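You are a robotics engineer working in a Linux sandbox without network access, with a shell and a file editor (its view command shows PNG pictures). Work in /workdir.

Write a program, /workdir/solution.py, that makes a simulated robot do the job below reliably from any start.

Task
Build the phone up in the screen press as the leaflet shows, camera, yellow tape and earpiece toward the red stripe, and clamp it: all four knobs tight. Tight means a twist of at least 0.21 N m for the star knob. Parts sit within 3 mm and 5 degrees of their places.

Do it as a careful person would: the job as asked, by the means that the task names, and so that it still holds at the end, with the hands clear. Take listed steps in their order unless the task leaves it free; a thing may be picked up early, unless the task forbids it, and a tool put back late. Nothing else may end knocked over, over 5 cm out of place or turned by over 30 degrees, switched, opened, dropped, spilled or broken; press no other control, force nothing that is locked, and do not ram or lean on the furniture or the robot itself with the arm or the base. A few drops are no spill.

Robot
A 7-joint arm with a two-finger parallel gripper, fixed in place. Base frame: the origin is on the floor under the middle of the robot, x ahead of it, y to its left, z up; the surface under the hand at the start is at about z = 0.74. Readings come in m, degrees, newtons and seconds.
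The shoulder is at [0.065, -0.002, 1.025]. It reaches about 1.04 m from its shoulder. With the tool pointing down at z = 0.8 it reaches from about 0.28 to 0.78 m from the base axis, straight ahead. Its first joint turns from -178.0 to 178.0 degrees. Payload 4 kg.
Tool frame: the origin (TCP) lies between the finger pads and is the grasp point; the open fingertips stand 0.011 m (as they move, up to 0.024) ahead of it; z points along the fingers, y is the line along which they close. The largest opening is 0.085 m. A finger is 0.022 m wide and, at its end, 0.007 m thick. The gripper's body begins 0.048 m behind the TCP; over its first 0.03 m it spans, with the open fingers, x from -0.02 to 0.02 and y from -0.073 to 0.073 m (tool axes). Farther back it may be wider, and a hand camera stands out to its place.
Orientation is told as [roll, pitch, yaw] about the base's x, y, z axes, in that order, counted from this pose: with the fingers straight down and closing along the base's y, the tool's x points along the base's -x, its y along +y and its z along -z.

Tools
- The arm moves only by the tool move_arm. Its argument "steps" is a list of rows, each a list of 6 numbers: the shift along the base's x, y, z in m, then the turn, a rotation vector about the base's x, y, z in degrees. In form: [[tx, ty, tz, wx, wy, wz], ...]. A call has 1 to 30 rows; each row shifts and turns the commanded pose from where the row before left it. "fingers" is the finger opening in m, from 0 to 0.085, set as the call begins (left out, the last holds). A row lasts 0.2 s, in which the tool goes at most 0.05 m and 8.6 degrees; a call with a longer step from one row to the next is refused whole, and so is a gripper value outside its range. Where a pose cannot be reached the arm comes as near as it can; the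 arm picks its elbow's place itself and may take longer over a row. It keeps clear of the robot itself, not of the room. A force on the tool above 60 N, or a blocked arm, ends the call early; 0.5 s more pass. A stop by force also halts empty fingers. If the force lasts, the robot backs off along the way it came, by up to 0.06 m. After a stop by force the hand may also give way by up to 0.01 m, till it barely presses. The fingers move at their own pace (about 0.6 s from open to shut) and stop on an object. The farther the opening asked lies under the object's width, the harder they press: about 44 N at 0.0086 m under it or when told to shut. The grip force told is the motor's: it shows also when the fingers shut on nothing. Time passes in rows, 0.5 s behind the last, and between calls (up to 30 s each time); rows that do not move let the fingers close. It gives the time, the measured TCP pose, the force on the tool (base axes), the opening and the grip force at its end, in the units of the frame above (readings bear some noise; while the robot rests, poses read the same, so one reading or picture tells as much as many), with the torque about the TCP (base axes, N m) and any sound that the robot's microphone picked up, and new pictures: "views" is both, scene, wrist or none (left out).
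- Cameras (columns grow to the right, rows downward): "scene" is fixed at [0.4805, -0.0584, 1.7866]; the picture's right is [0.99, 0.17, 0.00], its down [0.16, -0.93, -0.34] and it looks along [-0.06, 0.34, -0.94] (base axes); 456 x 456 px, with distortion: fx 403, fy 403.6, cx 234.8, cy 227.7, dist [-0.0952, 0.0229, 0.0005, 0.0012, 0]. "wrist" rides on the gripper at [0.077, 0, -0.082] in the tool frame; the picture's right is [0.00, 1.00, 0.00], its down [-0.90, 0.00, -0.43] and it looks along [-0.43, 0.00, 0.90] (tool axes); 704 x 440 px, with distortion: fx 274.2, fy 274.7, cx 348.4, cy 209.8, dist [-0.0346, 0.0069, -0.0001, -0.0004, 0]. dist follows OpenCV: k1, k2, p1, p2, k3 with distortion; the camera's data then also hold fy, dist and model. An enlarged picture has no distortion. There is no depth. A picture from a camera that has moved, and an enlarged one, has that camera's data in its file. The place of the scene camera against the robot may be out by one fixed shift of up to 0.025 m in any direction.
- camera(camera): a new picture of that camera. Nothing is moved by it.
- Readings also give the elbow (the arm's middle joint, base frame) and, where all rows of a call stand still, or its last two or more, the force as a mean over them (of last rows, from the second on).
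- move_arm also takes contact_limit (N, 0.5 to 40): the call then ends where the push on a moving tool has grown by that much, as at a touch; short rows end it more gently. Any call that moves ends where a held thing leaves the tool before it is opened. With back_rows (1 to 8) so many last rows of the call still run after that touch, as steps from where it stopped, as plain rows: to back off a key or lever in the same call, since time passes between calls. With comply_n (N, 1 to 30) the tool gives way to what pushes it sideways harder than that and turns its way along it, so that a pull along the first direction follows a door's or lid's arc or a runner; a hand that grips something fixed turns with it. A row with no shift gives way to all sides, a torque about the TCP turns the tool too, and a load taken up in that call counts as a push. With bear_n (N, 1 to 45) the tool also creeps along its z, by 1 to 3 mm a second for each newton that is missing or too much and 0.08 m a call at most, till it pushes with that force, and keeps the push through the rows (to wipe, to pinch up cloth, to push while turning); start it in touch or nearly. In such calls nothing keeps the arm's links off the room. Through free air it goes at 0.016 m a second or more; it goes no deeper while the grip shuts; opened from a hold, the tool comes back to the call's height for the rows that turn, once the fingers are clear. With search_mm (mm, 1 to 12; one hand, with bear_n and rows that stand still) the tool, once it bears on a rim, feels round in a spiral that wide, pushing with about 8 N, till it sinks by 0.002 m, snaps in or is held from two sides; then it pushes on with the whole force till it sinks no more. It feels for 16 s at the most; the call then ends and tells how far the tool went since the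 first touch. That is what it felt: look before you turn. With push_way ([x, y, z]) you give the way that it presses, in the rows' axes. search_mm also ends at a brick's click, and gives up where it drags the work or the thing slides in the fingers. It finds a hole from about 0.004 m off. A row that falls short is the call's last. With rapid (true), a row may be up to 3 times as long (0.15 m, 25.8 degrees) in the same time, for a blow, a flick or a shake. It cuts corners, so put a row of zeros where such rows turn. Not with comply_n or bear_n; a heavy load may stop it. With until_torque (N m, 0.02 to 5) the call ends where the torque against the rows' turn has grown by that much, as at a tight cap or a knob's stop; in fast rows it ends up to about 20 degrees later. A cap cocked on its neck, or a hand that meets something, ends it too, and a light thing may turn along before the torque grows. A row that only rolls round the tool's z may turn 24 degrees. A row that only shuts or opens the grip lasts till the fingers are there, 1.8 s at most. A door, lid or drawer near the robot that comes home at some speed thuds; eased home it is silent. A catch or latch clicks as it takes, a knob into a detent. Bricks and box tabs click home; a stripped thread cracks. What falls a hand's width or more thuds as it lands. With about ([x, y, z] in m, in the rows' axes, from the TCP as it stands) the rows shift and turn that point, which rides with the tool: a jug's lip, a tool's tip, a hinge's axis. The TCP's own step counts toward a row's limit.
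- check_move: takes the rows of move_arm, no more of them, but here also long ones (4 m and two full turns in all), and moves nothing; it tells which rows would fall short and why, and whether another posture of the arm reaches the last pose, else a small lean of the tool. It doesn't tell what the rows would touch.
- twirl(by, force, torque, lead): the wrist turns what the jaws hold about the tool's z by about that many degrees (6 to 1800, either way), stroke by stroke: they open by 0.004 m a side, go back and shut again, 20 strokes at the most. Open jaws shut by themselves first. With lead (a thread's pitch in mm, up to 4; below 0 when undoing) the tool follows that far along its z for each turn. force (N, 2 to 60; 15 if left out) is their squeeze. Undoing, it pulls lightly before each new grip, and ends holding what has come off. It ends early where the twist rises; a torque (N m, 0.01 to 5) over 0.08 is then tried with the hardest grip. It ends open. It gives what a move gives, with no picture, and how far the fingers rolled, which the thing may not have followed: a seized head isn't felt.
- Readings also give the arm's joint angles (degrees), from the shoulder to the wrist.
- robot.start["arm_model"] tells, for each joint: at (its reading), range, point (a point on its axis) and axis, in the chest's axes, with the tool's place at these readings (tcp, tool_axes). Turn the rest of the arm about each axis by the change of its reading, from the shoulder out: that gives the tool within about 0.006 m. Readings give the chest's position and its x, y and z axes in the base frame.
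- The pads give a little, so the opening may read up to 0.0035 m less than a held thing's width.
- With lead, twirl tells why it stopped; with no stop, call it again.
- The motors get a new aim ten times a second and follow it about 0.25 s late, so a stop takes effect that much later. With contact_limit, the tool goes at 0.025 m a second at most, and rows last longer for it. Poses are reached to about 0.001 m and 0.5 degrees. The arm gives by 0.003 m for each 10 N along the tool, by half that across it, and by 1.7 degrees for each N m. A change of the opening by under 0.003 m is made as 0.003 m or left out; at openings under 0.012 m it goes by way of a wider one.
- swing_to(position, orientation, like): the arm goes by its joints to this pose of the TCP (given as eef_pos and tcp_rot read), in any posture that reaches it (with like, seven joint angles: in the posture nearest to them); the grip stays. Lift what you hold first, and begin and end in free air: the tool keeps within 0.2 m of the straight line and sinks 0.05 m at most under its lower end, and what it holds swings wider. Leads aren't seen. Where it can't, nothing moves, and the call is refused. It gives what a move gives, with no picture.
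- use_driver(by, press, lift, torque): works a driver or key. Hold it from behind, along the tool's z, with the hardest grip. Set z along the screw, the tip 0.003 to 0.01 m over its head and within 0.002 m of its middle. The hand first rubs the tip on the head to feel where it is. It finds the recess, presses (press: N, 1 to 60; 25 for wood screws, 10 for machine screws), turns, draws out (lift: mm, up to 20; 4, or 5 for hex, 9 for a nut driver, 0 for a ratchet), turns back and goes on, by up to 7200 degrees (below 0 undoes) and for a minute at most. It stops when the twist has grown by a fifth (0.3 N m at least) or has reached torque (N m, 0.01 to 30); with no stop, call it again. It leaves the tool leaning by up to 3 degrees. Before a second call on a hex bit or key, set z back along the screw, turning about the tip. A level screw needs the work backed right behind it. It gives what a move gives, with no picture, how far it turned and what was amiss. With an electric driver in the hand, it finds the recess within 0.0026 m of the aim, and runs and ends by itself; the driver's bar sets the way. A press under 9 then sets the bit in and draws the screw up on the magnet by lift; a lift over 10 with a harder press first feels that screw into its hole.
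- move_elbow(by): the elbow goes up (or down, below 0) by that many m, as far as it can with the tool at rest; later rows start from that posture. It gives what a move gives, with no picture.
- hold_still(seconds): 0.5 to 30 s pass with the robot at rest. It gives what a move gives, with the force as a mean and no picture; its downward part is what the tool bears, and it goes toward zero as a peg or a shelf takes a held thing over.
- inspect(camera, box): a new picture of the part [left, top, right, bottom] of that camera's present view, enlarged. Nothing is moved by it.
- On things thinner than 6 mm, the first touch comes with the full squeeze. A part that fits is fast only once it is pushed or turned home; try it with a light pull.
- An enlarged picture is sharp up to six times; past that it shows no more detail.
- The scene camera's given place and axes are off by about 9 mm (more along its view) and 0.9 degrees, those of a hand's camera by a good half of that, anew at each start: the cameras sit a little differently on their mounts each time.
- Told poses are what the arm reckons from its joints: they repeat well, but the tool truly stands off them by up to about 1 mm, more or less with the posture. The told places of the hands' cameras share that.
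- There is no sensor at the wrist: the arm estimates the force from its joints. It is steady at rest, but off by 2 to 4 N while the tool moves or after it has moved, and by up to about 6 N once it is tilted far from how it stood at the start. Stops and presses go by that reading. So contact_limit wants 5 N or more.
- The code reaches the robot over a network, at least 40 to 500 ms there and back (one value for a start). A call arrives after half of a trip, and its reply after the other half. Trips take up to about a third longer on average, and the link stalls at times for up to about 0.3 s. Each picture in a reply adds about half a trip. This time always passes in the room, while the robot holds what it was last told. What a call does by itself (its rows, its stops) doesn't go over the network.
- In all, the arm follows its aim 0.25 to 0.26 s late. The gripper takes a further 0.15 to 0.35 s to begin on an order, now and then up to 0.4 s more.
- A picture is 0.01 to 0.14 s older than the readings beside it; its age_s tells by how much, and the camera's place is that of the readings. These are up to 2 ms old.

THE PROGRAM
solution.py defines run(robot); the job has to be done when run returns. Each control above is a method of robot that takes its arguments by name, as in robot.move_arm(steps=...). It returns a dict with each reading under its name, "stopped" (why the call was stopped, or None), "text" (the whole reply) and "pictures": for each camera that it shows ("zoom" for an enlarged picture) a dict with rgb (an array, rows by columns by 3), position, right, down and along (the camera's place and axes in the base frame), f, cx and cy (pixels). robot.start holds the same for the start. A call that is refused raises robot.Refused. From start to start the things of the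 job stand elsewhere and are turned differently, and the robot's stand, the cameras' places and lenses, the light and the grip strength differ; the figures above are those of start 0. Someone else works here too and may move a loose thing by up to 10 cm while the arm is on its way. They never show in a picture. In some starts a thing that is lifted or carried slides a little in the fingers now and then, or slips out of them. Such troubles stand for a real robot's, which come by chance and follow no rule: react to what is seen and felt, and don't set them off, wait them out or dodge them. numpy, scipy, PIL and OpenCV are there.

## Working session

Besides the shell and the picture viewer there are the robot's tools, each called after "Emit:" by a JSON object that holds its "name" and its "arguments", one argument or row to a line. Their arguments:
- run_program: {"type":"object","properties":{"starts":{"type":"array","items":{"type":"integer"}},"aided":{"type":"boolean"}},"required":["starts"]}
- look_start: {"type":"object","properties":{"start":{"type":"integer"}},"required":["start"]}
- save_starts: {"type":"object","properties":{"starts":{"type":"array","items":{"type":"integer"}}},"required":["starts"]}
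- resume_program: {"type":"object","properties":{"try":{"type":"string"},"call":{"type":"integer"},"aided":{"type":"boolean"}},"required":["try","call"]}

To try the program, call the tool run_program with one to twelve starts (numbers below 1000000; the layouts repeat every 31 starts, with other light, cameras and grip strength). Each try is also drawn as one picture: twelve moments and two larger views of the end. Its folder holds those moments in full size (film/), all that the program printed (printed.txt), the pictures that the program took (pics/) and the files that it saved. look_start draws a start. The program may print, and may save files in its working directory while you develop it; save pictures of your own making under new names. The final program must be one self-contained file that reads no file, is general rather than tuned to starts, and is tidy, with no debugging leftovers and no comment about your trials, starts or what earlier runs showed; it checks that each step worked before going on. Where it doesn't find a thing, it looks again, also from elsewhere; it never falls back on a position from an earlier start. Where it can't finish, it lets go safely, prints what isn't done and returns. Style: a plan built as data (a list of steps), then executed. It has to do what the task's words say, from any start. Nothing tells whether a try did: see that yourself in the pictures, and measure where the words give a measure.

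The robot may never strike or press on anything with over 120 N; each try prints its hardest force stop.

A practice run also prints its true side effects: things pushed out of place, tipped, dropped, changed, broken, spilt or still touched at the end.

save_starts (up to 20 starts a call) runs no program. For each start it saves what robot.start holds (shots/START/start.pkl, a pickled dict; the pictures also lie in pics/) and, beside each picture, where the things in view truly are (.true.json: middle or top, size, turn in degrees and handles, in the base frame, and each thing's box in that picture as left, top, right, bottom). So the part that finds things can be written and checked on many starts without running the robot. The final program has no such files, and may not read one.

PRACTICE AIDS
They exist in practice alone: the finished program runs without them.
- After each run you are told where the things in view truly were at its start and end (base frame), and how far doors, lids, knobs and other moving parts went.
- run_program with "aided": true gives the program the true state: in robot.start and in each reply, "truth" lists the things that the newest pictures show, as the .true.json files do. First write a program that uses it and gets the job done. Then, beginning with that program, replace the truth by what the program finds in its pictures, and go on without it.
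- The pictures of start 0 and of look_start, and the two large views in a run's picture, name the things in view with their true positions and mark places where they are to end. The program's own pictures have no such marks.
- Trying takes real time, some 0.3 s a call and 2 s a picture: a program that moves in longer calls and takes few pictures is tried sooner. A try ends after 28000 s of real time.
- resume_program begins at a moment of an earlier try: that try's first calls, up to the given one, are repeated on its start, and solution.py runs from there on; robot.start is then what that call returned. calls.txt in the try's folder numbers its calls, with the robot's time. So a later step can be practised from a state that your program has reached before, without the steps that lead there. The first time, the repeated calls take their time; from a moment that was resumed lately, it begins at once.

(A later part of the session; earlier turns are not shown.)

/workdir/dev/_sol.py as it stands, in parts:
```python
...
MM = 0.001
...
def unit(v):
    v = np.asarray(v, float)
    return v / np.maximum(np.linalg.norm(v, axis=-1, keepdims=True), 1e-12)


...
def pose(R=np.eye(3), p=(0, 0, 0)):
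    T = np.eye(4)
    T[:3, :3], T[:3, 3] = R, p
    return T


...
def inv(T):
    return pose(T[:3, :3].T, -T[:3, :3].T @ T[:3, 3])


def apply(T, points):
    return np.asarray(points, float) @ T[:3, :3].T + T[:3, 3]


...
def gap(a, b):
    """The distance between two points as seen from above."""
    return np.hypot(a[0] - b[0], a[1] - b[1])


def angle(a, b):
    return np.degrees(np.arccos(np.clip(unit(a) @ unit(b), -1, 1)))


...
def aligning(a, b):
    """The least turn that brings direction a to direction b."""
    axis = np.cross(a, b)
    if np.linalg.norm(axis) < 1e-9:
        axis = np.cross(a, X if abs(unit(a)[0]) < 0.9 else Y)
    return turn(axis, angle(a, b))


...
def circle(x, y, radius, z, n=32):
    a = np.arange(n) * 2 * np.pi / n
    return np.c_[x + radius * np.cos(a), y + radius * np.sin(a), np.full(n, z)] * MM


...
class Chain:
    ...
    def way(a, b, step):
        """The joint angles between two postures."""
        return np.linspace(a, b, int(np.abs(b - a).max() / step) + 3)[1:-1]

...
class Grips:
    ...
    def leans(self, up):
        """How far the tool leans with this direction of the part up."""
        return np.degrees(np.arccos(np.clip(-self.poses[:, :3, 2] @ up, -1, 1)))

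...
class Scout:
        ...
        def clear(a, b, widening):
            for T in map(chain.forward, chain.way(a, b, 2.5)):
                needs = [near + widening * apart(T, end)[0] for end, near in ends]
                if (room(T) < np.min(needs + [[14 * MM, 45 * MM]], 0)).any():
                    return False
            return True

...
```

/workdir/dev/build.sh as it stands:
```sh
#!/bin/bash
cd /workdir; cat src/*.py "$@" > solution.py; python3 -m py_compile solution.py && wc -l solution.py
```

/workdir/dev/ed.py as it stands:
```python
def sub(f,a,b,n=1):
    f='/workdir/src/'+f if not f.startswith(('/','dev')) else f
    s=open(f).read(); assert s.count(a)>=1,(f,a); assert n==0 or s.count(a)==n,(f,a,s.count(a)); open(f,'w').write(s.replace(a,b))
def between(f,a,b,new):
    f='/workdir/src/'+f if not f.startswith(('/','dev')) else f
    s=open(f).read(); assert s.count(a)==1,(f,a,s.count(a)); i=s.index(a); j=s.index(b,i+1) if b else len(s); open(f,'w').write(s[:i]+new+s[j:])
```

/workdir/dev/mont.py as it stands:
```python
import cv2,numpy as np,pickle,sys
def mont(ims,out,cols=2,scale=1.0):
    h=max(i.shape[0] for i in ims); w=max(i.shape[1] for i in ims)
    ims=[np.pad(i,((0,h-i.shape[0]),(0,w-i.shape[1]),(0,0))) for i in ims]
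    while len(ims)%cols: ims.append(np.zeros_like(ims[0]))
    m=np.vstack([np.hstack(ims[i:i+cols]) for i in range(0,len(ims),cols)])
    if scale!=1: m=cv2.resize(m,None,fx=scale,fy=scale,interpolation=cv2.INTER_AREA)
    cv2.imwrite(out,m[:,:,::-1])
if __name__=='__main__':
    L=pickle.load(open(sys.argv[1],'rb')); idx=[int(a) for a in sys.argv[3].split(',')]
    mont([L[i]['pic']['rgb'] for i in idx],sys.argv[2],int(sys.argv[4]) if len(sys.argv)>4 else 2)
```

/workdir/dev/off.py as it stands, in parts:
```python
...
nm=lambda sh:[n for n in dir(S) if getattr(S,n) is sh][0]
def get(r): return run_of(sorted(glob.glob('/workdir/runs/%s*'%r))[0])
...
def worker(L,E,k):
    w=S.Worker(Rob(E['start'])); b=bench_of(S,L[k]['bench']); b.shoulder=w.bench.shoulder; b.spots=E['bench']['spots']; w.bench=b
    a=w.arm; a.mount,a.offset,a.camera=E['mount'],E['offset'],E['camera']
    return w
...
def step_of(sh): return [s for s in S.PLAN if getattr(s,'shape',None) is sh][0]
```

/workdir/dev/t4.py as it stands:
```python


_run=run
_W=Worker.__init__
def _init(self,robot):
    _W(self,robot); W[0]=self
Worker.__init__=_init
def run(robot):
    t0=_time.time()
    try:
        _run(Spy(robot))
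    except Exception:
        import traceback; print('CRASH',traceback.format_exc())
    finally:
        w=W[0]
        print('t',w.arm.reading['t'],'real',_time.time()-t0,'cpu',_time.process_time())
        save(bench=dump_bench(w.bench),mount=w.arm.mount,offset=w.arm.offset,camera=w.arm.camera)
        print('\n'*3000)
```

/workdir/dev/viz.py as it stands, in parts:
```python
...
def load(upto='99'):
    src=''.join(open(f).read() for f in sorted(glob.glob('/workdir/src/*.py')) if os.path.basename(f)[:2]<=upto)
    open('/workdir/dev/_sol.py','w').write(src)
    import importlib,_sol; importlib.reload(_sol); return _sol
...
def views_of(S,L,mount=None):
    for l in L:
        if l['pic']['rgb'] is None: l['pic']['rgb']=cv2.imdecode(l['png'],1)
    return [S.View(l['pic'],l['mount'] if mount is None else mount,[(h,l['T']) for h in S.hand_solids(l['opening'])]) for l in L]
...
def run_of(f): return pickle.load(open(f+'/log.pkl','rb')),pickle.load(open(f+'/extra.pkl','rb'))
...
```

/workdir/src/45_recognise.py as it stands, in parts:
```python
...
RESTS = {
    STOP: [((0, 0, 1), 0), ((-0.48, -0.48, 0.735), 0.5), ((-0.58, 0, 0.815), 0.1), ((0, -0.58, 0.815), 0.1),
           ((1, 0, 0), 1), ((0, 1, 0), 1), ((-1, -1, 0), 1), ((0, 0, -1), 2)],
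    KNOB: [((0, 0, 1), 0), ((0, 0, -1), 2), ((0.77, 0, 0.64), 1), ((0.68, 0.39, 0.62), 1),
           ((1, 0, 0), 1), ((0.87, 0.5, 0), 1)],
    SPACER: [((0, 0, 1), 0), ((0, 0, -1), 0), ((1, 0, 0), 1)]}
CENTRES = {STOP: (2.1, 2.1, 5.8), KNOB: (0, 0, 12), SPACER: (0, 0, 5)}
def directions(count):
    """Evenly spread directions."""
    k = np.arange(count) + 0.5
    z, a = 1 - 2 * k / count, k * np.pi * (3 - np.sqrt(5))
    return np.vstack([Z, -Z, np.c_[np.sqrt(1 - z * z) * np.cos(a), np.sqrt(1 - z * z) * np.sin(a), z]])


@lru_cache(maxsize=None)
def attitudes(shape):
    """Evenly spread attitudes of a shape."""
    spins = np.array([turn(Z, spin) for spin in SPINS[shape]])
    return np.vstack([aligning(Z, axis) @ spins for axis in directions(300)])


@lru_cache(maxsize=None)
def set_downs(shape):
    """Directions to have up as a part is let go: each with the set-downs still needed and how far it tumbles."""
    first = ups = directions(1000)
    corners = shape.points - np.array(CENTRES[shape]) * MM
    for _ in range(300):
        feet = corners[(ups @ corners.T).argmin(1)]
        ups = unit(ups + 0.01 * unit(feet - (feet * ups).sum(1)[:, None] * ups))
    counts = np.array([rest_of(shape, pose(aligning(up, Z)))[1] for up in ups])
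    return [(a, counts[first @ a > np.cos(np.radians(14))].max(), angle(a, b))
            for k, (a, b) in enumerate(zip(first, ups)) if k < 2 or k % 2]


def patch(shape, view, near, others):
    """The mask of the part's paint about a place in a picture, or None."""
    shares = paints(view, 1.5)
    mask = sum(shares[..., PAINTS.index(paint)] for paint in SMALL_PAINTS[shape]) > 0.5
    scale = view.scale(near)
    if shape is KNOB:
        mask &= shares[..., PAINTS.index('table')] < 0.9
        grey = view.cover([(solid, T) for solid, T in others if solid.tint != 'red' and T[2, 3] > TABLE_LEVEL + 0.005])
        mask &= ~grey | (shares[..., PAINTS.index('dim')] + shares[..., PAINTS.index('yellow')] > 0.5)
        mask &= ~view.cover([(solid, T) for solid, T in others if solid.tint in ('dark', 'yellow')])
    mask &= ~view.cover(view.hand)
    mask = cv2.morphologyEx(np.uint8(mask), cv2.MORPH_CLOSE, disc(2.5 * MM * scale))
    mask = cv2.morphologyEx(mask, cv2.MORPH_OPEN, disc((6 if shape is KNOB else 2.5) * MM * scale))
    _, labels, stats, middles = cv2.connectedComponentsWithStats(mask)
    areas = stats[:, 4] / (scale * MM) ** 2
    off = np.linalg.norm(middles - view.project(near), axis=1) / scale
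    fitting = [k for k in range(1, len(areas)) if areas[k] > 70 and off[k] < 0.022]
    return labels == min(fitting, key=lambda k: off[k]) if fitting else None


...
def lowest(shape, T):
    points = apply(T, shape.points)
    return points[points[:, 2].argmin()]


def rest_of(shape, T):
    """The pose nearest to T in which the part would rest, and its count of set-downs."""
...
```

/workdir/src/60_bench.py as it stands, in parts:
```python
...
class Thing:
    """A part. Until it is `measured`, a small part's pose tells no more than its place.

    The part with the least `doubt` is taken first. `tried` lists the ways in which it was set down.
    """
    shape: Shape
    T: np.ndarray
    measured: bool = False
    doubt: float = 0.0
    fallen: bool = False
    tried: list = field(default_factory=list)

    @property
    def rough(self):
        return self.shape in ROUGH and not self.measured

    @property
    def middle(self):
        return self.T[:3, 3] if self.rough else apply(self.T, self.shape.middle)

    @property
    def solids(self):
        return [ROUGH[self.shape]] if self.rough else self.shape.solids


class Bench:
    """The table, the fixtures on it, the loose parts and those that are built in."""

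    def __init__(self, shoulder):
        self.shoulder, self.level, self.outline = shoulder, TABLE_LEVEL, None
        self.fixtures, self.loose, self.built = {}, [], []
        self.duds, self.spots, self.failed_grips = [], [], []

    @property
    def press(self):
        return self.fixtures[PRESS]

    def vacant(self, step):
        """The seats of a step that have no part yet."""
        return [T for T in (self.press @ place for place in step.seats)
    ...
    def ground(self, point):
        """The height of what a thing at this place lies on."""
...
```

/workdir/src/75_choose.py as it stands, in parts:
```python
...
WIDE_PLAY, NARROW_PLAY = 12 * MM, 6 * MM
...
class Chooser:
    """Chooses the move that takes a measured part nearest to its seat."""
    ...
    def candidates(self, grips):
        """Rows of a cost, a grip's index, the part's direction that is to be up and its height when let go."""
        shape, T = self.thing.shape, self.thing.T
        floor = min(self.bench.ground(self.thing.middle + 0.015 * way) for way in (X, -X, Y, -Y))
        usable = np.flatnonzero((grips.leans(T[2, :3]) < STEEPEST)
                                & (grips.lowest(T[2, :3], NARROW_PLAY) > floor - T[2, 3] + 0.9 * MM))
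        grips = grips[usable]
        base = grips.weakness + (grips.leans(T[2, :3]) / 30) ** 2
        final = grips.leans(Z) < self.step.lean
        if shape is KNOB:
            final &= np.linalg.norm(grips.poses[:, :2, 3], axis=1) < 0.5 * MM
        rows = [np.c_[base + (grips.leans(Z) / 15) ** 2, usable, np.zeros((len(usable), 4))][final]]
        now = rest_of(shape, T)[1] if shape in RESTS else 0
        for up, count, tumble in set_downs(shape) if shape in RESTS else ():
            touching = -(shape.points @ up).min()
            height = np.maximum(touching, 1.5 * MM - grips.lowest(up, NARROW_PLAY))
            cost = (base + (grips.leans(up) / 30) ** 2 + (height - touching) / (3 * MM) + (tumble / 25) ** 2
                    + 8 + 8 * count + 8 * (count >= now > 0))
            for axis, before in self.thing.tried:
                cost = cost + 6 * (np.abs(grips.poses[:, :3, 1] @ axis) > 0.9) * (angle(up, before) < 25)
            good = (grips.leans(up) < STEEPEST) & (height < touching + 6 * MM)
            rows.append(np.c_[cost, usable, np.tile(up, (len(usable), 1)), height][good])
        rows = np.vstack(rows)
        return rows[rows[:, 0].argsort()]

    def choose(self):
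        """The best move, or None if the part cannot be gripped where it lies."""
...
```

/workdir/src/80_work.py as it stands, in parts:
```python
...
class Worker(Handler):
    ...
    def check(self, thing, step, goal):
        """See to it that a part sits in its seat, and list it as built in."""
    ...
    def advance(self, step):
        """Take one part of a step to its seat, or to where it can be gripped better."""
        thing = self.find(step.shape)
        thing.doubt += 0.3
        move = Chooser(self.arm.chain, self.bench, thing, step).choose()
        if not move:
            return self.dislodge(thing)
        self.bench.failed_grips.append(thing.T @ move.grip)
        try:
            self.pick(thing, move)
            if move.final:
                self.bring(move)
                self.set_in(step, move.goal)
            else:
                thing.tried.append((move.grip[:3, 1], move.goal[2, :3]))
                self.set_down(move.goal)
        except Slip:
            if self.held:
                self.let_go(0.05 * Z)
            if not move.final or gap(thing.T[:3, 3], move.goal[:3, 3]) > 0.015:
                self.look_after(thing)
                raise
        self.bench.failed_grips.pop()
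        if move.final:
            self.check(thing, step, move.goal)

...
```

View /workdir/dev/m.png

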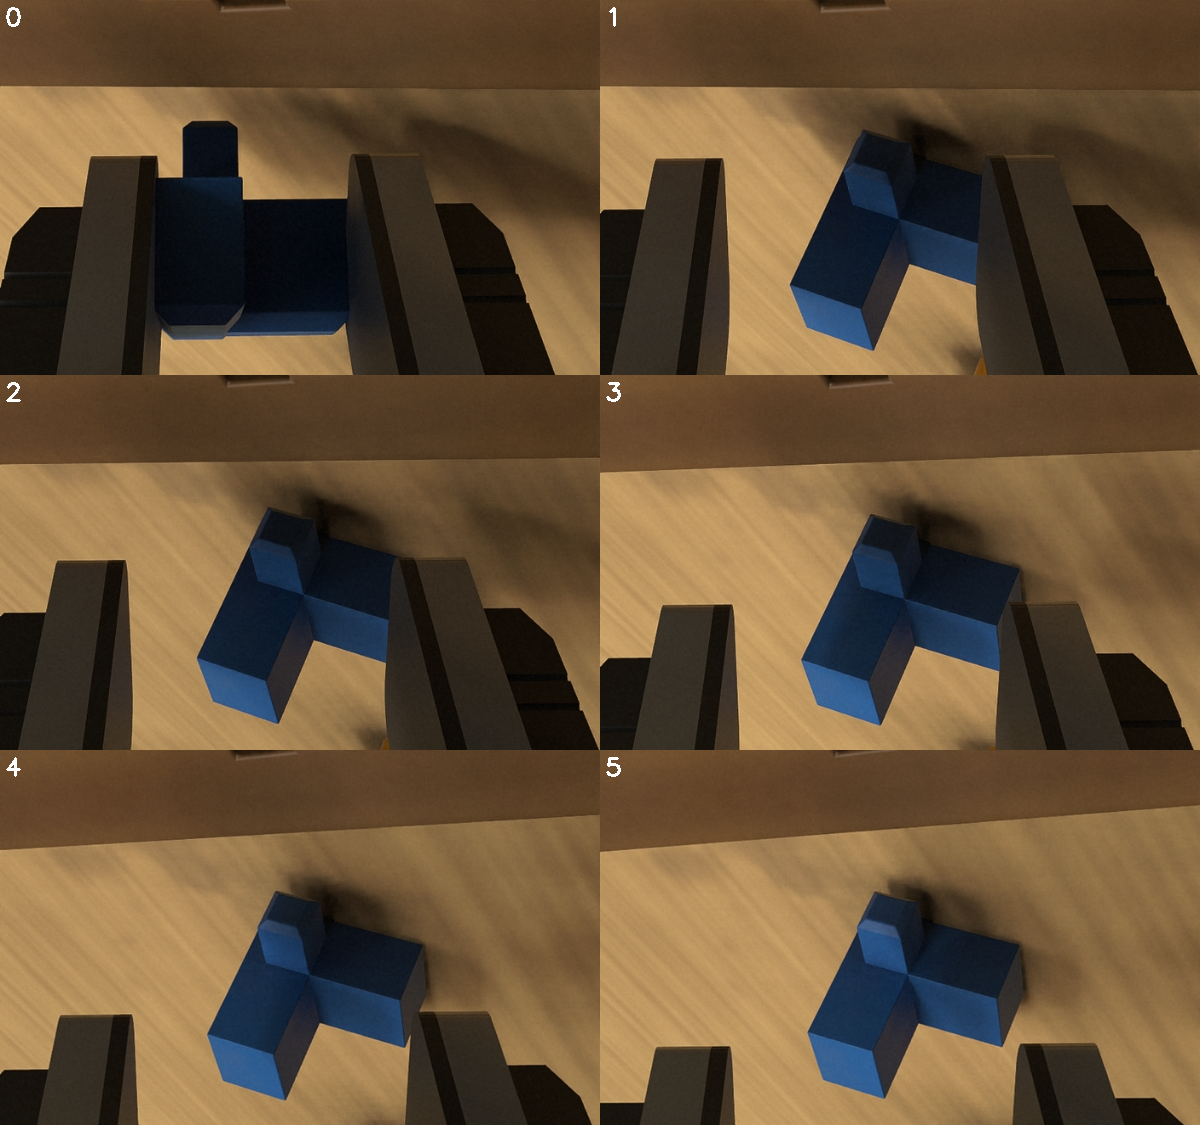

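```bash
cd /workdir; cat dev/off.py dev/viz.py | head -80; python3 - <<'E'
import sys; sys.path.insert(0,'dev')
from viz import *
S=load('89'); np.set_printoptions(suppress=True,precision=2,linewidth=170)
L,E=run_of('runs/037_start4'); l=L[0]; v=views_of(S,[l])[0]
P=l['T']@l['held'][1]
print('up in part',P[2,:3],'origin',P[:3,3]*1e3,'lowest',S.lowest(S.STOP,P)*1e3,'cam dir in part',S.unit(S.apply(S.inv(P),v.eye)),'elev',90-S.angle(v.eye-P[:3,3],S.Z))
print('tool in part',S.inv(l['held'][1]))
print('tool',l['T'])
E
```

```text
import sys,time; sys.path.insert(0,'/workdir/dev')
from viz import *
S=load('89'); np.set_printoptions(suppress=True,precision=1,linewidth=170)
nm=lambda sh:[n for n in dir(S) if getattr(S,n) is sh][0]
def get(r): return run_of(sorted(glob.glob('/workdir/runs/%s*'%r))[0])
class Rob:
    def __init__(s,start): s.start=start
def worker(L,E,k):
    w=S.Worker(Rob(E['start'])); b=bench_of(S,L[k]['bench']); b.shoulder=w.bench.shoulder; b.spots=E['bench']['spots']; w.bench=b
    a=w.arm; a.mount,a.offset,a.camera=E['mount'],E['offset'],E['camera']
    return w
def at_call(w,E,c):
    o=[r for r in E['reads'] if r[0]<=c][-1][3]; w.arm.note(dict(o,stopped=None)); w.arm.aim=w.arm.T
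def show(T): return '%s yaw %.1f tilt %.1f'%(np.round(T[:3,3]*1000,1),S.heading(T[:3,0]),S.angle(T[:3,2],S.Z))
def step_of(sh): return [s for s in S.PLAN if getattr(s,'shape',None) is sh][0]
import cv2,numpy as np,pickle,glob,os,sys
sys.path.insert(0,'/workdir/dev')
from mont import mont
def load(upto='99'):
    src=''.join(open(f).read() for f in sorted(glob.glob('/workdir/src/*.py')) if os.path.basename(f)[:2]<=upto)
    open('/workdir/dev/_sol.py','w').write(src)
    import importlib,_sol; importlib.reload(_sol); return _sol
def overlay(S,view,items,others=(),gamma=0.7,reach=None):
    im=np.ascontiguousarray((255*(view.rgb/255.)**gamma).astype('u1'))
    for shape,T in items:
        p,px,n,t=S.edges_in_view(shape,T,view,others)
        for a,b in zip(px,n):
            cv2.circle(im,tuple(np.int32(a*16)),14,(0,255,0),-1,cv2.LINE_AA,4)
        if reach:
            m=S.match(shape,T,view,reach*1e-3,others); e=m.errors(T)*m.scale
            for a,b,k,w in zip(px,n,e,m.weights):
                if w<0.15: cv2.circle(im,tuple(np.int32(a*16)),24,(255,0,255),-1,cv2.LINE_AA,4)
                else: cv2.line(im,tuple(np.int32(a*16)),tuple(np.int32((a-b*k)*16)),(255,0,0),1,cv2.LINE_AA,4)
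    return im
def rectify(S,view,T,x0,x1,y0,y1,z,res=8,grid=10):
    xs=np.arange(x0,x1,1/res); ys=np.arange(y1,y0,-1/res); A,B=np.meshgrid(xs,ys)
    im=view.sample(view.rgb,view.project(S.apply(T,np.stack([A,B,0*A+z],-1)*1e-3)))
    im=np.ascontiguousarray((255*(im/255.)**0.7).astype('u1'))
    if grid:
        for g in range(int(np.ceil(x0/grid))*grid,int(x1),grid):
            u=int(round((g-x0)*res)); im[::4,u]=(255,255,0); cv2.putText(im,str(g),(u+1,10),0,.35,(255,0,0))
        for g in range(int(np.ceil(y0/grid))*grid,int(y1),grid):
            u=min(int(round((y1-g)*res)),len(ys)-1); im[u,::4]=(255,255,0); cv2.putText(im,str(g),(0,u-1),0,.35,(255,0,0))
    return im
def views_of(S,L,mount=None):
    for l in L:
        if l['pic']['rgb'] is None: l['pic']['rgb']=cv2.imdecode(l['png'],1)
    return [S.View(l['pic'],l['mount'] if mount is None else mount,[(h,l['T']) for h in S.hand_solids(l['opening'])]) for l in L]
def bench_of(S,d):
    b=S.Bench(np.array([.06,0,1.025])); b.level,b.outline=d['level'],d['outline']
    b.fixtures={getattr(S,k):v for k,v in d['fixtures'].items()}
    b.loose=[S.Thing(getattr(S,k),T,m) for k,T,m in d['loose']]; b.built=[S.Thing(getattr(S,k),T,m) for k,T,m in d['built']]
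    return b
def run_of(f): return pickle.load(open(f+'/log.pkl','rb')),pickle.load(open(f+'/extra.pkl','rb'))
COL=np.array([(0,140,120),(200,150,90),(0,0,255),(255,255,0),(255,0,0),(128,128,128),(127,127,127),(-128,-128,-128),(120,-100,120)],float)
def paint(S,ch): return np.ascontiguousarray(np.clip(np.dstack([ch.shares[p] for p in S.PAINTS])@COL,0,255).astype('u1')[::-1])
up in part [-0.41  0.18  0.89] origin [584.72  75.59 765.29] lowest [585.02  73.25 755.74] cam dir in part [-0.01  0.97  0.23] elev 22.49531010434883
tool in part [[ 0.01  1.    0.01  0.  ]
 [ 0.74  0.   -0.67  0.02]
 [-0.67  0.01 -0.74  0.02]
 [ 0.    0.    0.    1.  ]]
tool [[-0.81 -0.15  0.56  0.57]
 [-0.35  0.9  -0.26  0.09]
 [-0.47 -0.4  -0.79  0.79]
 [ 0.    0.    0.    1.  ]]
```

```bash
cd /workdir; python3 - <<'E'
import sys; sys.path.insert(0,'dev')
from off import *
shape=S.STOP
first=ups=S.directions(4000)
corners=shape.points-np.array(S.CENTRES[shape])*1e-3
for _ in range(300):
    feet=corners[(ups@corners.T).argmin(1)]
    ups=S.unit(ups+0.01*S.unit(feet-(feet*ups).sum(1)[:,None]*ups))
counts=np.array([S.rest_of(shape,S.pose(S.aligning(u,S.Z)))[1] for u in ups])
im=np.zeros((800,800,3),'u1')
h=-(first@corners.T).min(1)*1e3
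col={0:(255,255,255),0.1:(0,255,0),0.5:(255,255,0),1:(255,0,0),2:(0,0,255)}
for a,c,hh in zip(first,counts,h):
    t=S.angle(a,S.Z); 
    if t<100:
        p=S.unit(a[:2]+1e-9)*t*4; cv2.circle(im,(int(400+p[0]),int(400-p[1])),5,tuple(int(v*(0.3+0.7*(hh-7)/9)) for v in col[c]),-1)
for r in (20,40,60,80): cv2.circle(im,(400,400),r*4,(255,255,255),1)
for a,c,t in S.set_downs(shape):
    if c<1:
        tl=S.angle(a,S.Z); p=S.unit(a[:2]+1e-9)*tl*4; cv2.putText(im,'%.0f'%tl,(int(392+p[0]),int(404-p[1])),0,.4,(255,255,255),1)
        print(np.round(a*100).astype(int),'tilt %.1f'%tl,c,'tumble %.0f'%t,'margin %.0f'%min(S.angle(a,b) for b in first[counts>=1]),'h %.1f'%(-(corners@a).min()*1e3))
cv2.imwrite('dev/m.png',im[...,::-1])
E
```

```text
[  0   0 100] tilt 0.0 0.5 tumble 44 margin 16 h 15.3
[ -7  -3 100] tilt 4.4 0.5 tumble 40 margin 19 h 15.2
[-13 -14  98] tilt 11.2 0.5 tumble 33 margin 25 h 14.9
[-11 -24  96] tilt 15.2 0.5 tumble 31 margin 25 h 14.7
[-26   9  96] tilt 16.1 0.5 tumble 21 margin 17 h 15.0
[ -2 -31  95] tilt 18.4 0.5 tumble 33 margin 24 h 14.4
[-33  -1  94] tilt 19.1 0.5 tumble 16 margin 23 h 14.4
[ 10 -35  93] tilt 21.1 0.5 tumble 16 margin 19 h 14.6
[-34 -14  93] tilt 21.7 0.5 tumble 26 margin 31 h 14.1
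[-31 -27  91] tilt 24.1 0.5 tumble 21 margin 36 h 13.8
[-21 -39  90] tilt 26.2 0.5 tumble 20 margin 35 h 13.5
[-41  18  89] tilt 26.7 0.1 tumble 15 margin 16 h 14.2
[ -7 -47  88] tilt 28.2 0.5 tumble 27 margin 30 h 13.3
[-48   3  88] tilt 28.7 0.5 tumble 7 margin 26 h 13.4
[ 10 -49  86] tilt 30.1 0.5 tumble 9 margin 22 h 13.5
[-49 -15  86] tilt 30.6 0.5 tumble 22 margin 32 h 13.0
[-43 -32  84] tilt 32.3 0.5 tumble 13 margin 28 h 12.7
[-31 -47  83] tilt 34.0 0.5 tumble 13 margin 27 h 12.5
[-13 -57  81] tilt 35.6 0.5 tumble 22 margin 27 h 12.2
[-58   8  81] tilt 36.0 0.5 tumble 5 margin 24 h 12.9
[  7 -60  80] tilt 37.2 0.5 tumble 5 margin 25 h 13.0
[-60 -13  79] tilt 37.5 0.5 tumble 23 margin 27 h 12.4
[-53 -33  78] tilt 39.0 0.5 tumble 10 margin 21 h 11.7
[-40 -51  76] tilt 40.4 0.5 tumble 6 margin 20 h 11.5
[-20 -64  74] tilt 41.8 0.5 tumble 18 margin 20 h 12.7
[-65  15  74] tilt 42.2 0.5 tumble 11 margin 21 h 13.9
[  3 -68  73] tilt 43.2 0.5 tumble 8 margin 23 h 13.3
[-68  -9  72] tilt 43.5 0.5 tumble 26 margin 22 h 13.1
[ 27 -65  71] tilt 44.5 0.1 tumble 17 margin 16 h 14.7
[-63 -32  71] tilt 44.8 0.5 tumble 12 margin 16 h 12.5
[-49 -53  69] tilt 46.1 0.5 tumble 3 margin 14 h 11.3
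[-28 -68  68] tilt 47.4 0.5 tumble 17 margin 15 h 13.0
[-71  22  67] tilt 47.7 0.1 tumble 17 margin 18 h 14.8
[ -3 -75  66] tilt 48.6 0.5 tumble 12 margin 17 h 13.5
[-75  -3  66] tilt 48.9 0.5 tumble 14 margin 18 h 13.6
[ 23 -73  64] tilt 49.8 0.1 tumble 19 margin 17 h 15.0
[-74  30  60] tilt 52.8 0.1 tumble 23 margin 14 h 15.5
[-81   3  59] tilt 53.9 0.5 tumble 18 margin 12 h 14.1
```

View /workdir/dev/m.png

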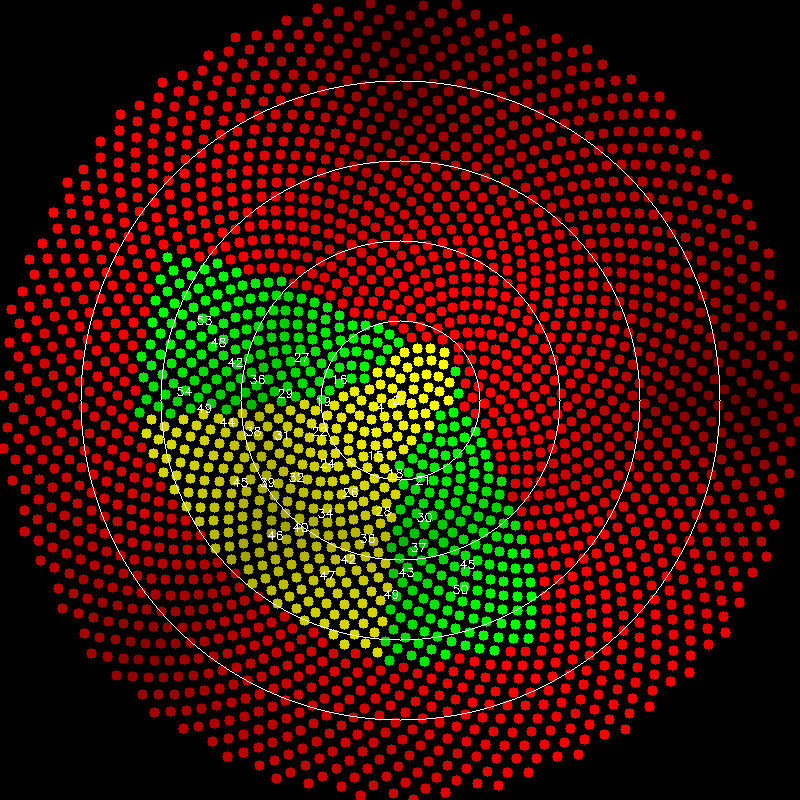

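```bash
cd /workdir/dev; python3 - <<'E'
from ed import *
between('45_recognise.py','@lru_cache(maxsize=None)\ndef set_downs','def patch(','''@lru_cache(maxsize=None)
def set_downs(shape):
    """Directions to have up as a part is let go.

    Each comes with the set-downs still needed, how far it tumbles, and how far off a worse outcome is.
    """
    first = ups = directions(1000)
    corners = shape.points - np.array(CENTRES[shape]) * MM
    for _ in range(300):
        feet = corners[(ups @ corners.T).argmin(1)]
        ups = unit(ups + 0.01 * unit(feet - (feet * ups).sum(1)[:, None] * ups))
    counts = np.array([rest_of(shape, pose(aligning(up, Z)))[1] for up in ups])
    result = []
    for k in np.r_[0, 1:len(first):2]:
        away = np.degrees(np.arccos(np.clip(first @ first[k], -1, 1)))
        count = counts[away < 14].max()
        result.append((first[k], count, angle(first[k], ups[k]), away[counts > count + 0.45].min(initial=90)))
    return result


''')
sub('60_bench.py','''    The part with the least `doubt` is taken first. `tried` lists the ways in which it was set down.
''','''    The part with the least `doubt` is taken first.
''')
sub('60_bench.py','''    fallen: bool = False
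    tried: list = field(default_factory=list)
''','''    fallen: bool = False
''')
sub('60_bench.py','''    """The table, the fixtures on it, the loose parts and those that are built in."""
''','''    """The table, the fixtures on it, the loose parts and those that are built in.

    `duds` are places that only seemed to hold a part, and `spots` bare places to set one down on.
    `failed_grips` and `set_downs` are remembered so that a new try goes another way.
    """
''')
sub('60_bench.py','self.duds, self.spots, self.failed_grips = [], [], []','self.duds, self.spots, self.failed_grips, self.set_downs = [], [], [], []')
between('75_choose.py','        for up, count, tumble in set_downs','            good = ','''        for up, count, tumble, margin in set_downs(shape) if shape in RESTS else ():
            touching = -(shape.points @ up).min()
            height = np.maximum(touching, 1.5 * MM - grips.lowest(up, NARROW_PLAY))
            fall = (height - touching) / MM
            cost = (base + (grips.leans(up) / 30) ** 2 + (tumble / 25) ** 2 + fall / 3 + np.maximum(12 + 1.5 * fall - margin, 0)
                    + 8 + 8 * count + 8 * (count >= now > 0) * (1 + len(self.bench.set_downs)))
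            for axis, before in self.bench.set_downs:
                cost = cost + 4 * (np.abs(grips.poses[:, :3, 1] @ axis) > 0.9) * (angle(up, before) < 15)
''')
sub('75_choose.py',"(height < touching + 6 * MM)","(fall < 6)")
sub('80_work.py',"thing.tried.append(","self.bench.set_downs.append(")
sub('80_work.py','''        if move.final:
            self.check(thing, step, move.goal)
''','''        if move.final:
            self.check(thing, step, move.goal)
            self.bench.set_downs.clear()
''')
E
cd ..; cat > dev/o10.py <<'E'
import sys; sys.path.insert(0,'dev')
from off import *
for r,ks in (('035',(7,14,21,27,33,39)),('031_start9',None),('034_start7',None),('031_start5',None)):
    L,E=get(r)
    if ks is None: ks=[k for k in range(1,len(L)) if L[k]['tag']=='pick' and L[k-1]['tag']=='examine_small']
    for k in ks:
        w=worker(L,E,k); T=L[k]['T']
        th=min([t for t in w.bench.loose if t.shape in S.SMALL_PARTS],key=lambda t:S.gap(t.middle,S.apply(T,[0,0,0.05])))
        if S.rest_of(th.shape,th.T)[1]==0: continue
        for n in range(3):
            t=time.time(); m=S.Chooser(w.arm.chain,w.bench,th,step_of(th.shape)).choose()
            if not m: print(r,k,'none'); break
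            print(r,k,nm(th.shape),'tilt %.0f'%S.angle(th.T[:3,2],S.Z),'w%.0f %.0f>%.0f'%(m.width*1e3,S.angle((th.T@m.grip)[:3,2],-S.Z),S.angle((m.goal@m.grip)[:3,2],-S.Z)),'seat' if m.final else 'up %s fall %.1f'%(np.round(m.goal[2,:3]*100),(S.lowest(th.shape,m.goal)[2]-w.bench.ground(m.goal[:3,3]))*1e3),'%.1fs'%(time.time()-t))
            if m.final: break
            w.bench.set_downs.append((m.grip[:3,1],m.goal[2,:3]))
E
python3 dev/o10.py
```

```text
035 7 STOP tilt 90 w21 45>41 up [-41.  18.  89.] fall 5.7 0.5s
035 7 STOP tilt 90 w21 45>41 up [-41.  18.  89.] fall 5.7 0.2s
035 7 STOP tilt 90 w21 45>45 up [  0.   0. 100.] fall 0.0 0.2s
035 14 STOP tilt 90 w21 0>3 up [ -1. 100.  -6.] fall 0.3 0.1s
035 14 STOP tilt 90 w23 50>41 up [-74.  30.  60.] fall 5.3 0.2s
035 14 STOP tilt 90 w23 50>41 up [-74.  30.  60.] fall 5.3 0.1s
035 21 STOP tilt 90 w30 20>24 up [-49. -53.  69.] fall 2.8 0.5s
035 21 STOP tilt 90 w30 20>38 up [-43. -32.  84.] fall 4.9 0.4s
035 21 STOP tilt 90 w30 20>24 up [-49. -53.  69.] fall 2.8 0.6s
035 27 STOP tilt 43 w30 23>20 seat 0.9s
035 33 STOP tilt 180 w21 30>36 up [  5.  91. -41.] fall 2.5 0.3s
035 33 STOP tilt 180 w21 45>34 up [-19.  96. -21.] fall 5.8 0.8s
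035 33 STOP tilt 180 w21 35>48 up [  8.  99. -13.] fall 5.0 0.9s
035 39 STOP tilt 90 w21 45>41 up [-41.  18.  89.] fall 5.7 0.1s
035 39 STOP tilt 90 w21 45>41 up [-41.  18.  89.] fall 5.7 0.2s
035 39 STOP tilt 90 w21 45>45 up [  0.   0. 100.] fall 0.0 0.2s
031_start9 48 STOP tilt 43 w21 34>15 seat 1.1s
031_start9 63 STOP tilt 90 w21 0>8 up [ 99.   1. -13.] fall 0.4 0.1s
031_start9 63 STOP tilt 90 w21 0>9 up [99. -1. 16.] fall 1.3 0.1s
031_start9 63 STOP tilt 90 w21 5>15 up [ 97. -25.  -5.] fall 1.6 0.1s
031_start9 69 STOP tilt 90 w21 45>43 up [ 10. -35.  93.] fall 4.9 0.1s
031_start9 69 STOP tilt 90 w21 45>49 up [ -7.  -3. 100.] fall 0.0 0.2s
031_start9 69 STOP tilt 90 w21 45>43 up [ 10. -35.  93.] fall 4.9 0.1s
031_start9 75 STOP tilt 43 w21 34>15 seat 0.8s
034_start7 17 STOP tilt 43 w21 34>15 seat 0.7s
034_start7 222 SPACER tilt 90 w19 30>28 up [-52.  -3. -85.] fall 0.7 1.0s
034_start7 222 SPACER tilt 90 w19 25>20 up [-71.   9. -70.] fall 0.2 0.2s
034_start7 222 SPACER tilt 90 w19 16>48 up [-60. -13.  79.] fall 0.0 0.2s
034_start7 282 KNOB tilt 90 w28 15>6 up [-91.  42.  -4.] fall 0.0 0.7s
034_start7 282 KNOB tilt 90 w28 15>10 up [-76.  64.   5.] fall 0.0 0.1s
034_start7 282 KNOB tilt 90 w28 15>15 up [-71.  70.  -2.] fall 0.2 0.2s
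034_start7 288 KNOB tilt 90 w28 42>38 up [13. 19. 97.] fall 0.0 0.1s
034_start7 288 KNOB tilt 90 w28 32>47 up [30. -5. 95.] fall 0.0 0.1s
034_start7 288 KNOB tilt 90 w28 30>48 up [30. -5. 95.] fall 0.0 0.2s
031_start5 17 STOP tilt 43 w21 29>11 up [-41.  18.  89.] fall 0.0 1.7s
031_start5 17 STOP tilt 43 w21 29>21 up [-71.  22.  67.] fall 0.0 1.9s
031_start5 17 STOP tilt 43 w21 29>11 up [-41.  18.  89.] fall 0.0 2.5s
031_start5 23 STOP tilt 35 w21 30>5 seat 1.4s
031_start5 37 STOP tilt 180 w21 30>48 up [  2. -98. -20.] fall 0.0 0.2s
031_start5 37 STOP tilt 180 w21 30>50 up [-95.  24. -19.] fall 0.0 0.2s
031_start5 37 STOP tilt 180 w21 30>50 up [ 35. -91. -22.] fall 0.1 0.2s
031_start5 43 STOP tilt 90 w21 20>25 up [ 23. -73.  65.] fall 0.0 0.2s
031_start5 43 STOP tilt 90 w21 20>21 up [ -3. -75.  66.] fall 0.0 0.2s
031_start5 43 STOP tilt 90 w21 30>31 up [ 10. -49.  86.] fall 0.0 0.2s
031_start5 49 STOP tilt 35 w21 30>5 seat 1.3s
031_start5 72 STOP tilt 90 w21 0>3 up [ -1. 100.  -6.] fall 0.3 0.1s
031_start5 72 STOP tilt 90 w23 50>41 up [-74.  30.  60.] fall 5.3 0.1s
031_start5 72 STOP tilt 90 w23 50>41 up [-74.  30.  60.] fall 5.3 0.1s
031_start5 78 STOP tilt 90 w23 35>47 up [ 23. -73.  64.] fall 5.0 0.8s
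031_start5 78 STOP tilt 90 w23 35>42 up [-75.  -3.  66.] fall 5.5 0.9s
031_start5 78 STOP tilt 90 w23 35>42 up [ -3. -75.  66.] fall 4.3 0.9s
031_start5 84 STOP tilt 90 w23 35>49 up [-71.  22.  67.] fall 5.8 0.7s
031_start5 84 STOP tilt 90 w23 50>42 up [ 23. -73.  65.] fall 4.9 0.8s
031_start5 84 STOP tilt 90 w23 40>41 up [ -3. -75.  66.] fall 4.2 0.8s
031_start5 91 STOP tilt 90 w30 15>29 up [-49. -53.  69.] fall 0.2 0.1s
031_start5 91 STOP tilt 90 w30 10>48 up [-43. -32.  84.] fall 0.0 0.2s
031_start5 91 STOP tilt 90 w30 10>44 up [-20. -64.  74.] fall 2.6 0.2s
031_start5 97 STOP tilt 43 w30 23>20 seat 1.3s
031_start5 288 KNOB tilt 90 w28 15>1 up [86. 50. -1.] fall 0.0 0.1s
031_start5 288 KNOB tilt 90 w28 16>16 up [78. 52. 34.] fall 0.0 0.1s
031_start5 288 KNOB tilt 90 w28 15>16 up [96. 26.  7.] fall 0.0 0.1s
031_start5 294 KNOB tilt 90 w28 29>48 up [30. -5. 95.] fall 0.0 0.1s
031_start5 294 KNOB tilt 90 w28 29>52 up [30. -5. 95.] fall 0.3 0.2s
031_start5 294 KNOB tilt 90 w28 38>43 up [13. 19. 97.] fall 0.0 0.1s
```

```bash
cd /workdir/dev; python3 - <<'E'
from ed import *
sub('45_recognise.py','((-0.48, -0.48, 0.735), 0.5)','((-0.48, -0.48, 0.735), 0.3)')
E
cd ..; python3 dev/o10.py | head -24; dev/build.sh dev/rec.py dev/t9.py dev/t4.py
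```

```text
035 7 STOP tilt 90 w21 45>41 up [-41.  18.  89.] fall 5.7 0.5s
035 7 STOP tilt 90 w21 45>45 up [  0.   0. 100.] fall 0.0 0.2s
035 7 STOP tilt 90 w21 45>41 up [-41.  18.  89.] fall 5.7 0.1s
035 14 STOP tilt 90 w21 0>3 up [ -1. 100.  -6.] fall 0.3 0.1s
035 14 STOP tilt 90 w23 50>41 up [-74.  30.  60.] fall 5.3 0.2s
035 14 STOP tilt 90 w23 50>41 up [-74.  30.  60.] fall 5.3 0.1s
035 21 STOP tilt 90 w30 20>24 up [-49. -53.  69.] fall 2.8 0.5s
035 21 STOP tilt 90 w30 20>38 up [-43. -32.  84.] fall 4.9 0.4s
035 21 STOP tilt 90 w30 20>24 up [-49. -53.  69.] fall 2.8 0.6s
035 27 STOP tilt 43 w30 23>20 seat 0.9s
035 33 STOP tilt 180 w21 30>36 up [  5.  91. -41.] fall 2.5 0.3s
035 33 STOP tilt 180 w21 45>34 up [-19.  96. -21.] fall 5.8 0.8s
035 33 STOP tilt 180 w21 35>48 up [  8.  99. -13.] fall 5.0 0.9s
035 39 STOP tilt 90 w21 45>41 up [-41.  18.  89.] fall 5.7 0.1s
035 39 STOP tilt 90 w21 45>45 up [  0.   0. 100.] fall 0.0 0.2s
035 39 STOP tilt 90 w21 45>41 up [-41.  18.  89.] fall 5.7 0.1s
031_start9 48 STOP tilt 43 w21 34>15 seat 1.1s
031_start9 63 STOP tilt 90 w21 0>8 up [ 99.   1. -13.] fall 0.4 0.1s
031_start9 63 STOP tilt 90 w21 0>9 up [99. -1. 16.] fall 1.3 0.1s
031_start9 63 STOP tilt 90 w21 5>15 up [ 97. -25.  -5.] fall 1.6 0.1s
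031_start9 69 STOP tilt 90 w21 45>43 up [ 10. -35.  93.] fall 4.9 0.1s
031_start9 69 STOP tilt 90 w21 45>49 up [ -7.  -3. 100.] fall 0.0 0.2s
031_start9 69 STOP tilt 90 w21 45>43 up [ 10. -35.  93.] fall 4.9 0.1s
031_start9 75 STOP tilt 43 w21 34>15 seat 0.8s
2484 solution.py
```

```bash
cd /workdir/dev; python3 - <<'E'
from ed import *
sub('75_choose.py','''            cost = (base + (grips.leans(up) / 30) ** 2 + (tumble / 25) ** 2 + fall / 3 + np.maximum(12 + 1.5 * fall - margin, 0)
                    + 8 + 8 * count + 8 * (count >= now > 0) * (1 + len(self.bench.set_downs)))
''','''            risk = (tumble / 25) ** 2 + fall / 3 + np.maximum(12 + 2 * fall - margin, 0)
            idle = (count >= now > 0) * (1 + len(self.bench.set_downs))
            cost = base + (grips.leans(up) / 30) ** 2 + risk + 8 * (1 + count + idle)
''')
E
cd ..; python3 dev/o10.py | head -9; dev/build.sh dev/rec.py dev/t9.py dev/t4.py
```

```text
035 7 STOP tilt 90 w21 45>42 up [-26.   9.  96.] fall 3.0 0.6s
035 7 STOP tilt 90 w21 45>45 up [  0.   0. 100.] fall 0.0 0.2s
035 7 STOP tilt 90 w21 45>42 up [-26.   9.  96.] fall 3.0 0.2s
035 14 STOP tilt 90 w21 0>3 up [ -1. 100.  -6.] fall 0.3 0.1s
035 14 STOP tilt 90 w23 50>41 up [-74.  30.  60.] fall 5.3 0.2s
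035 14 STOP tilt 90 w23 50>41 up [-74.  30.  60.] fall 5.3 0.1s
035 21 STOP tilt 90 w30 25>19 up [-49. -53.  69.] fall 0.6 0.5s
035 21 STOP tilt 90 w30 20>38 up [-43. -32.  84.] fall 4.9 0.4s
035 21 STOP tilt 90 w30 25>19 up [-49. -53.  69.] fall 0.6 0.7s
2485 solution.py
```

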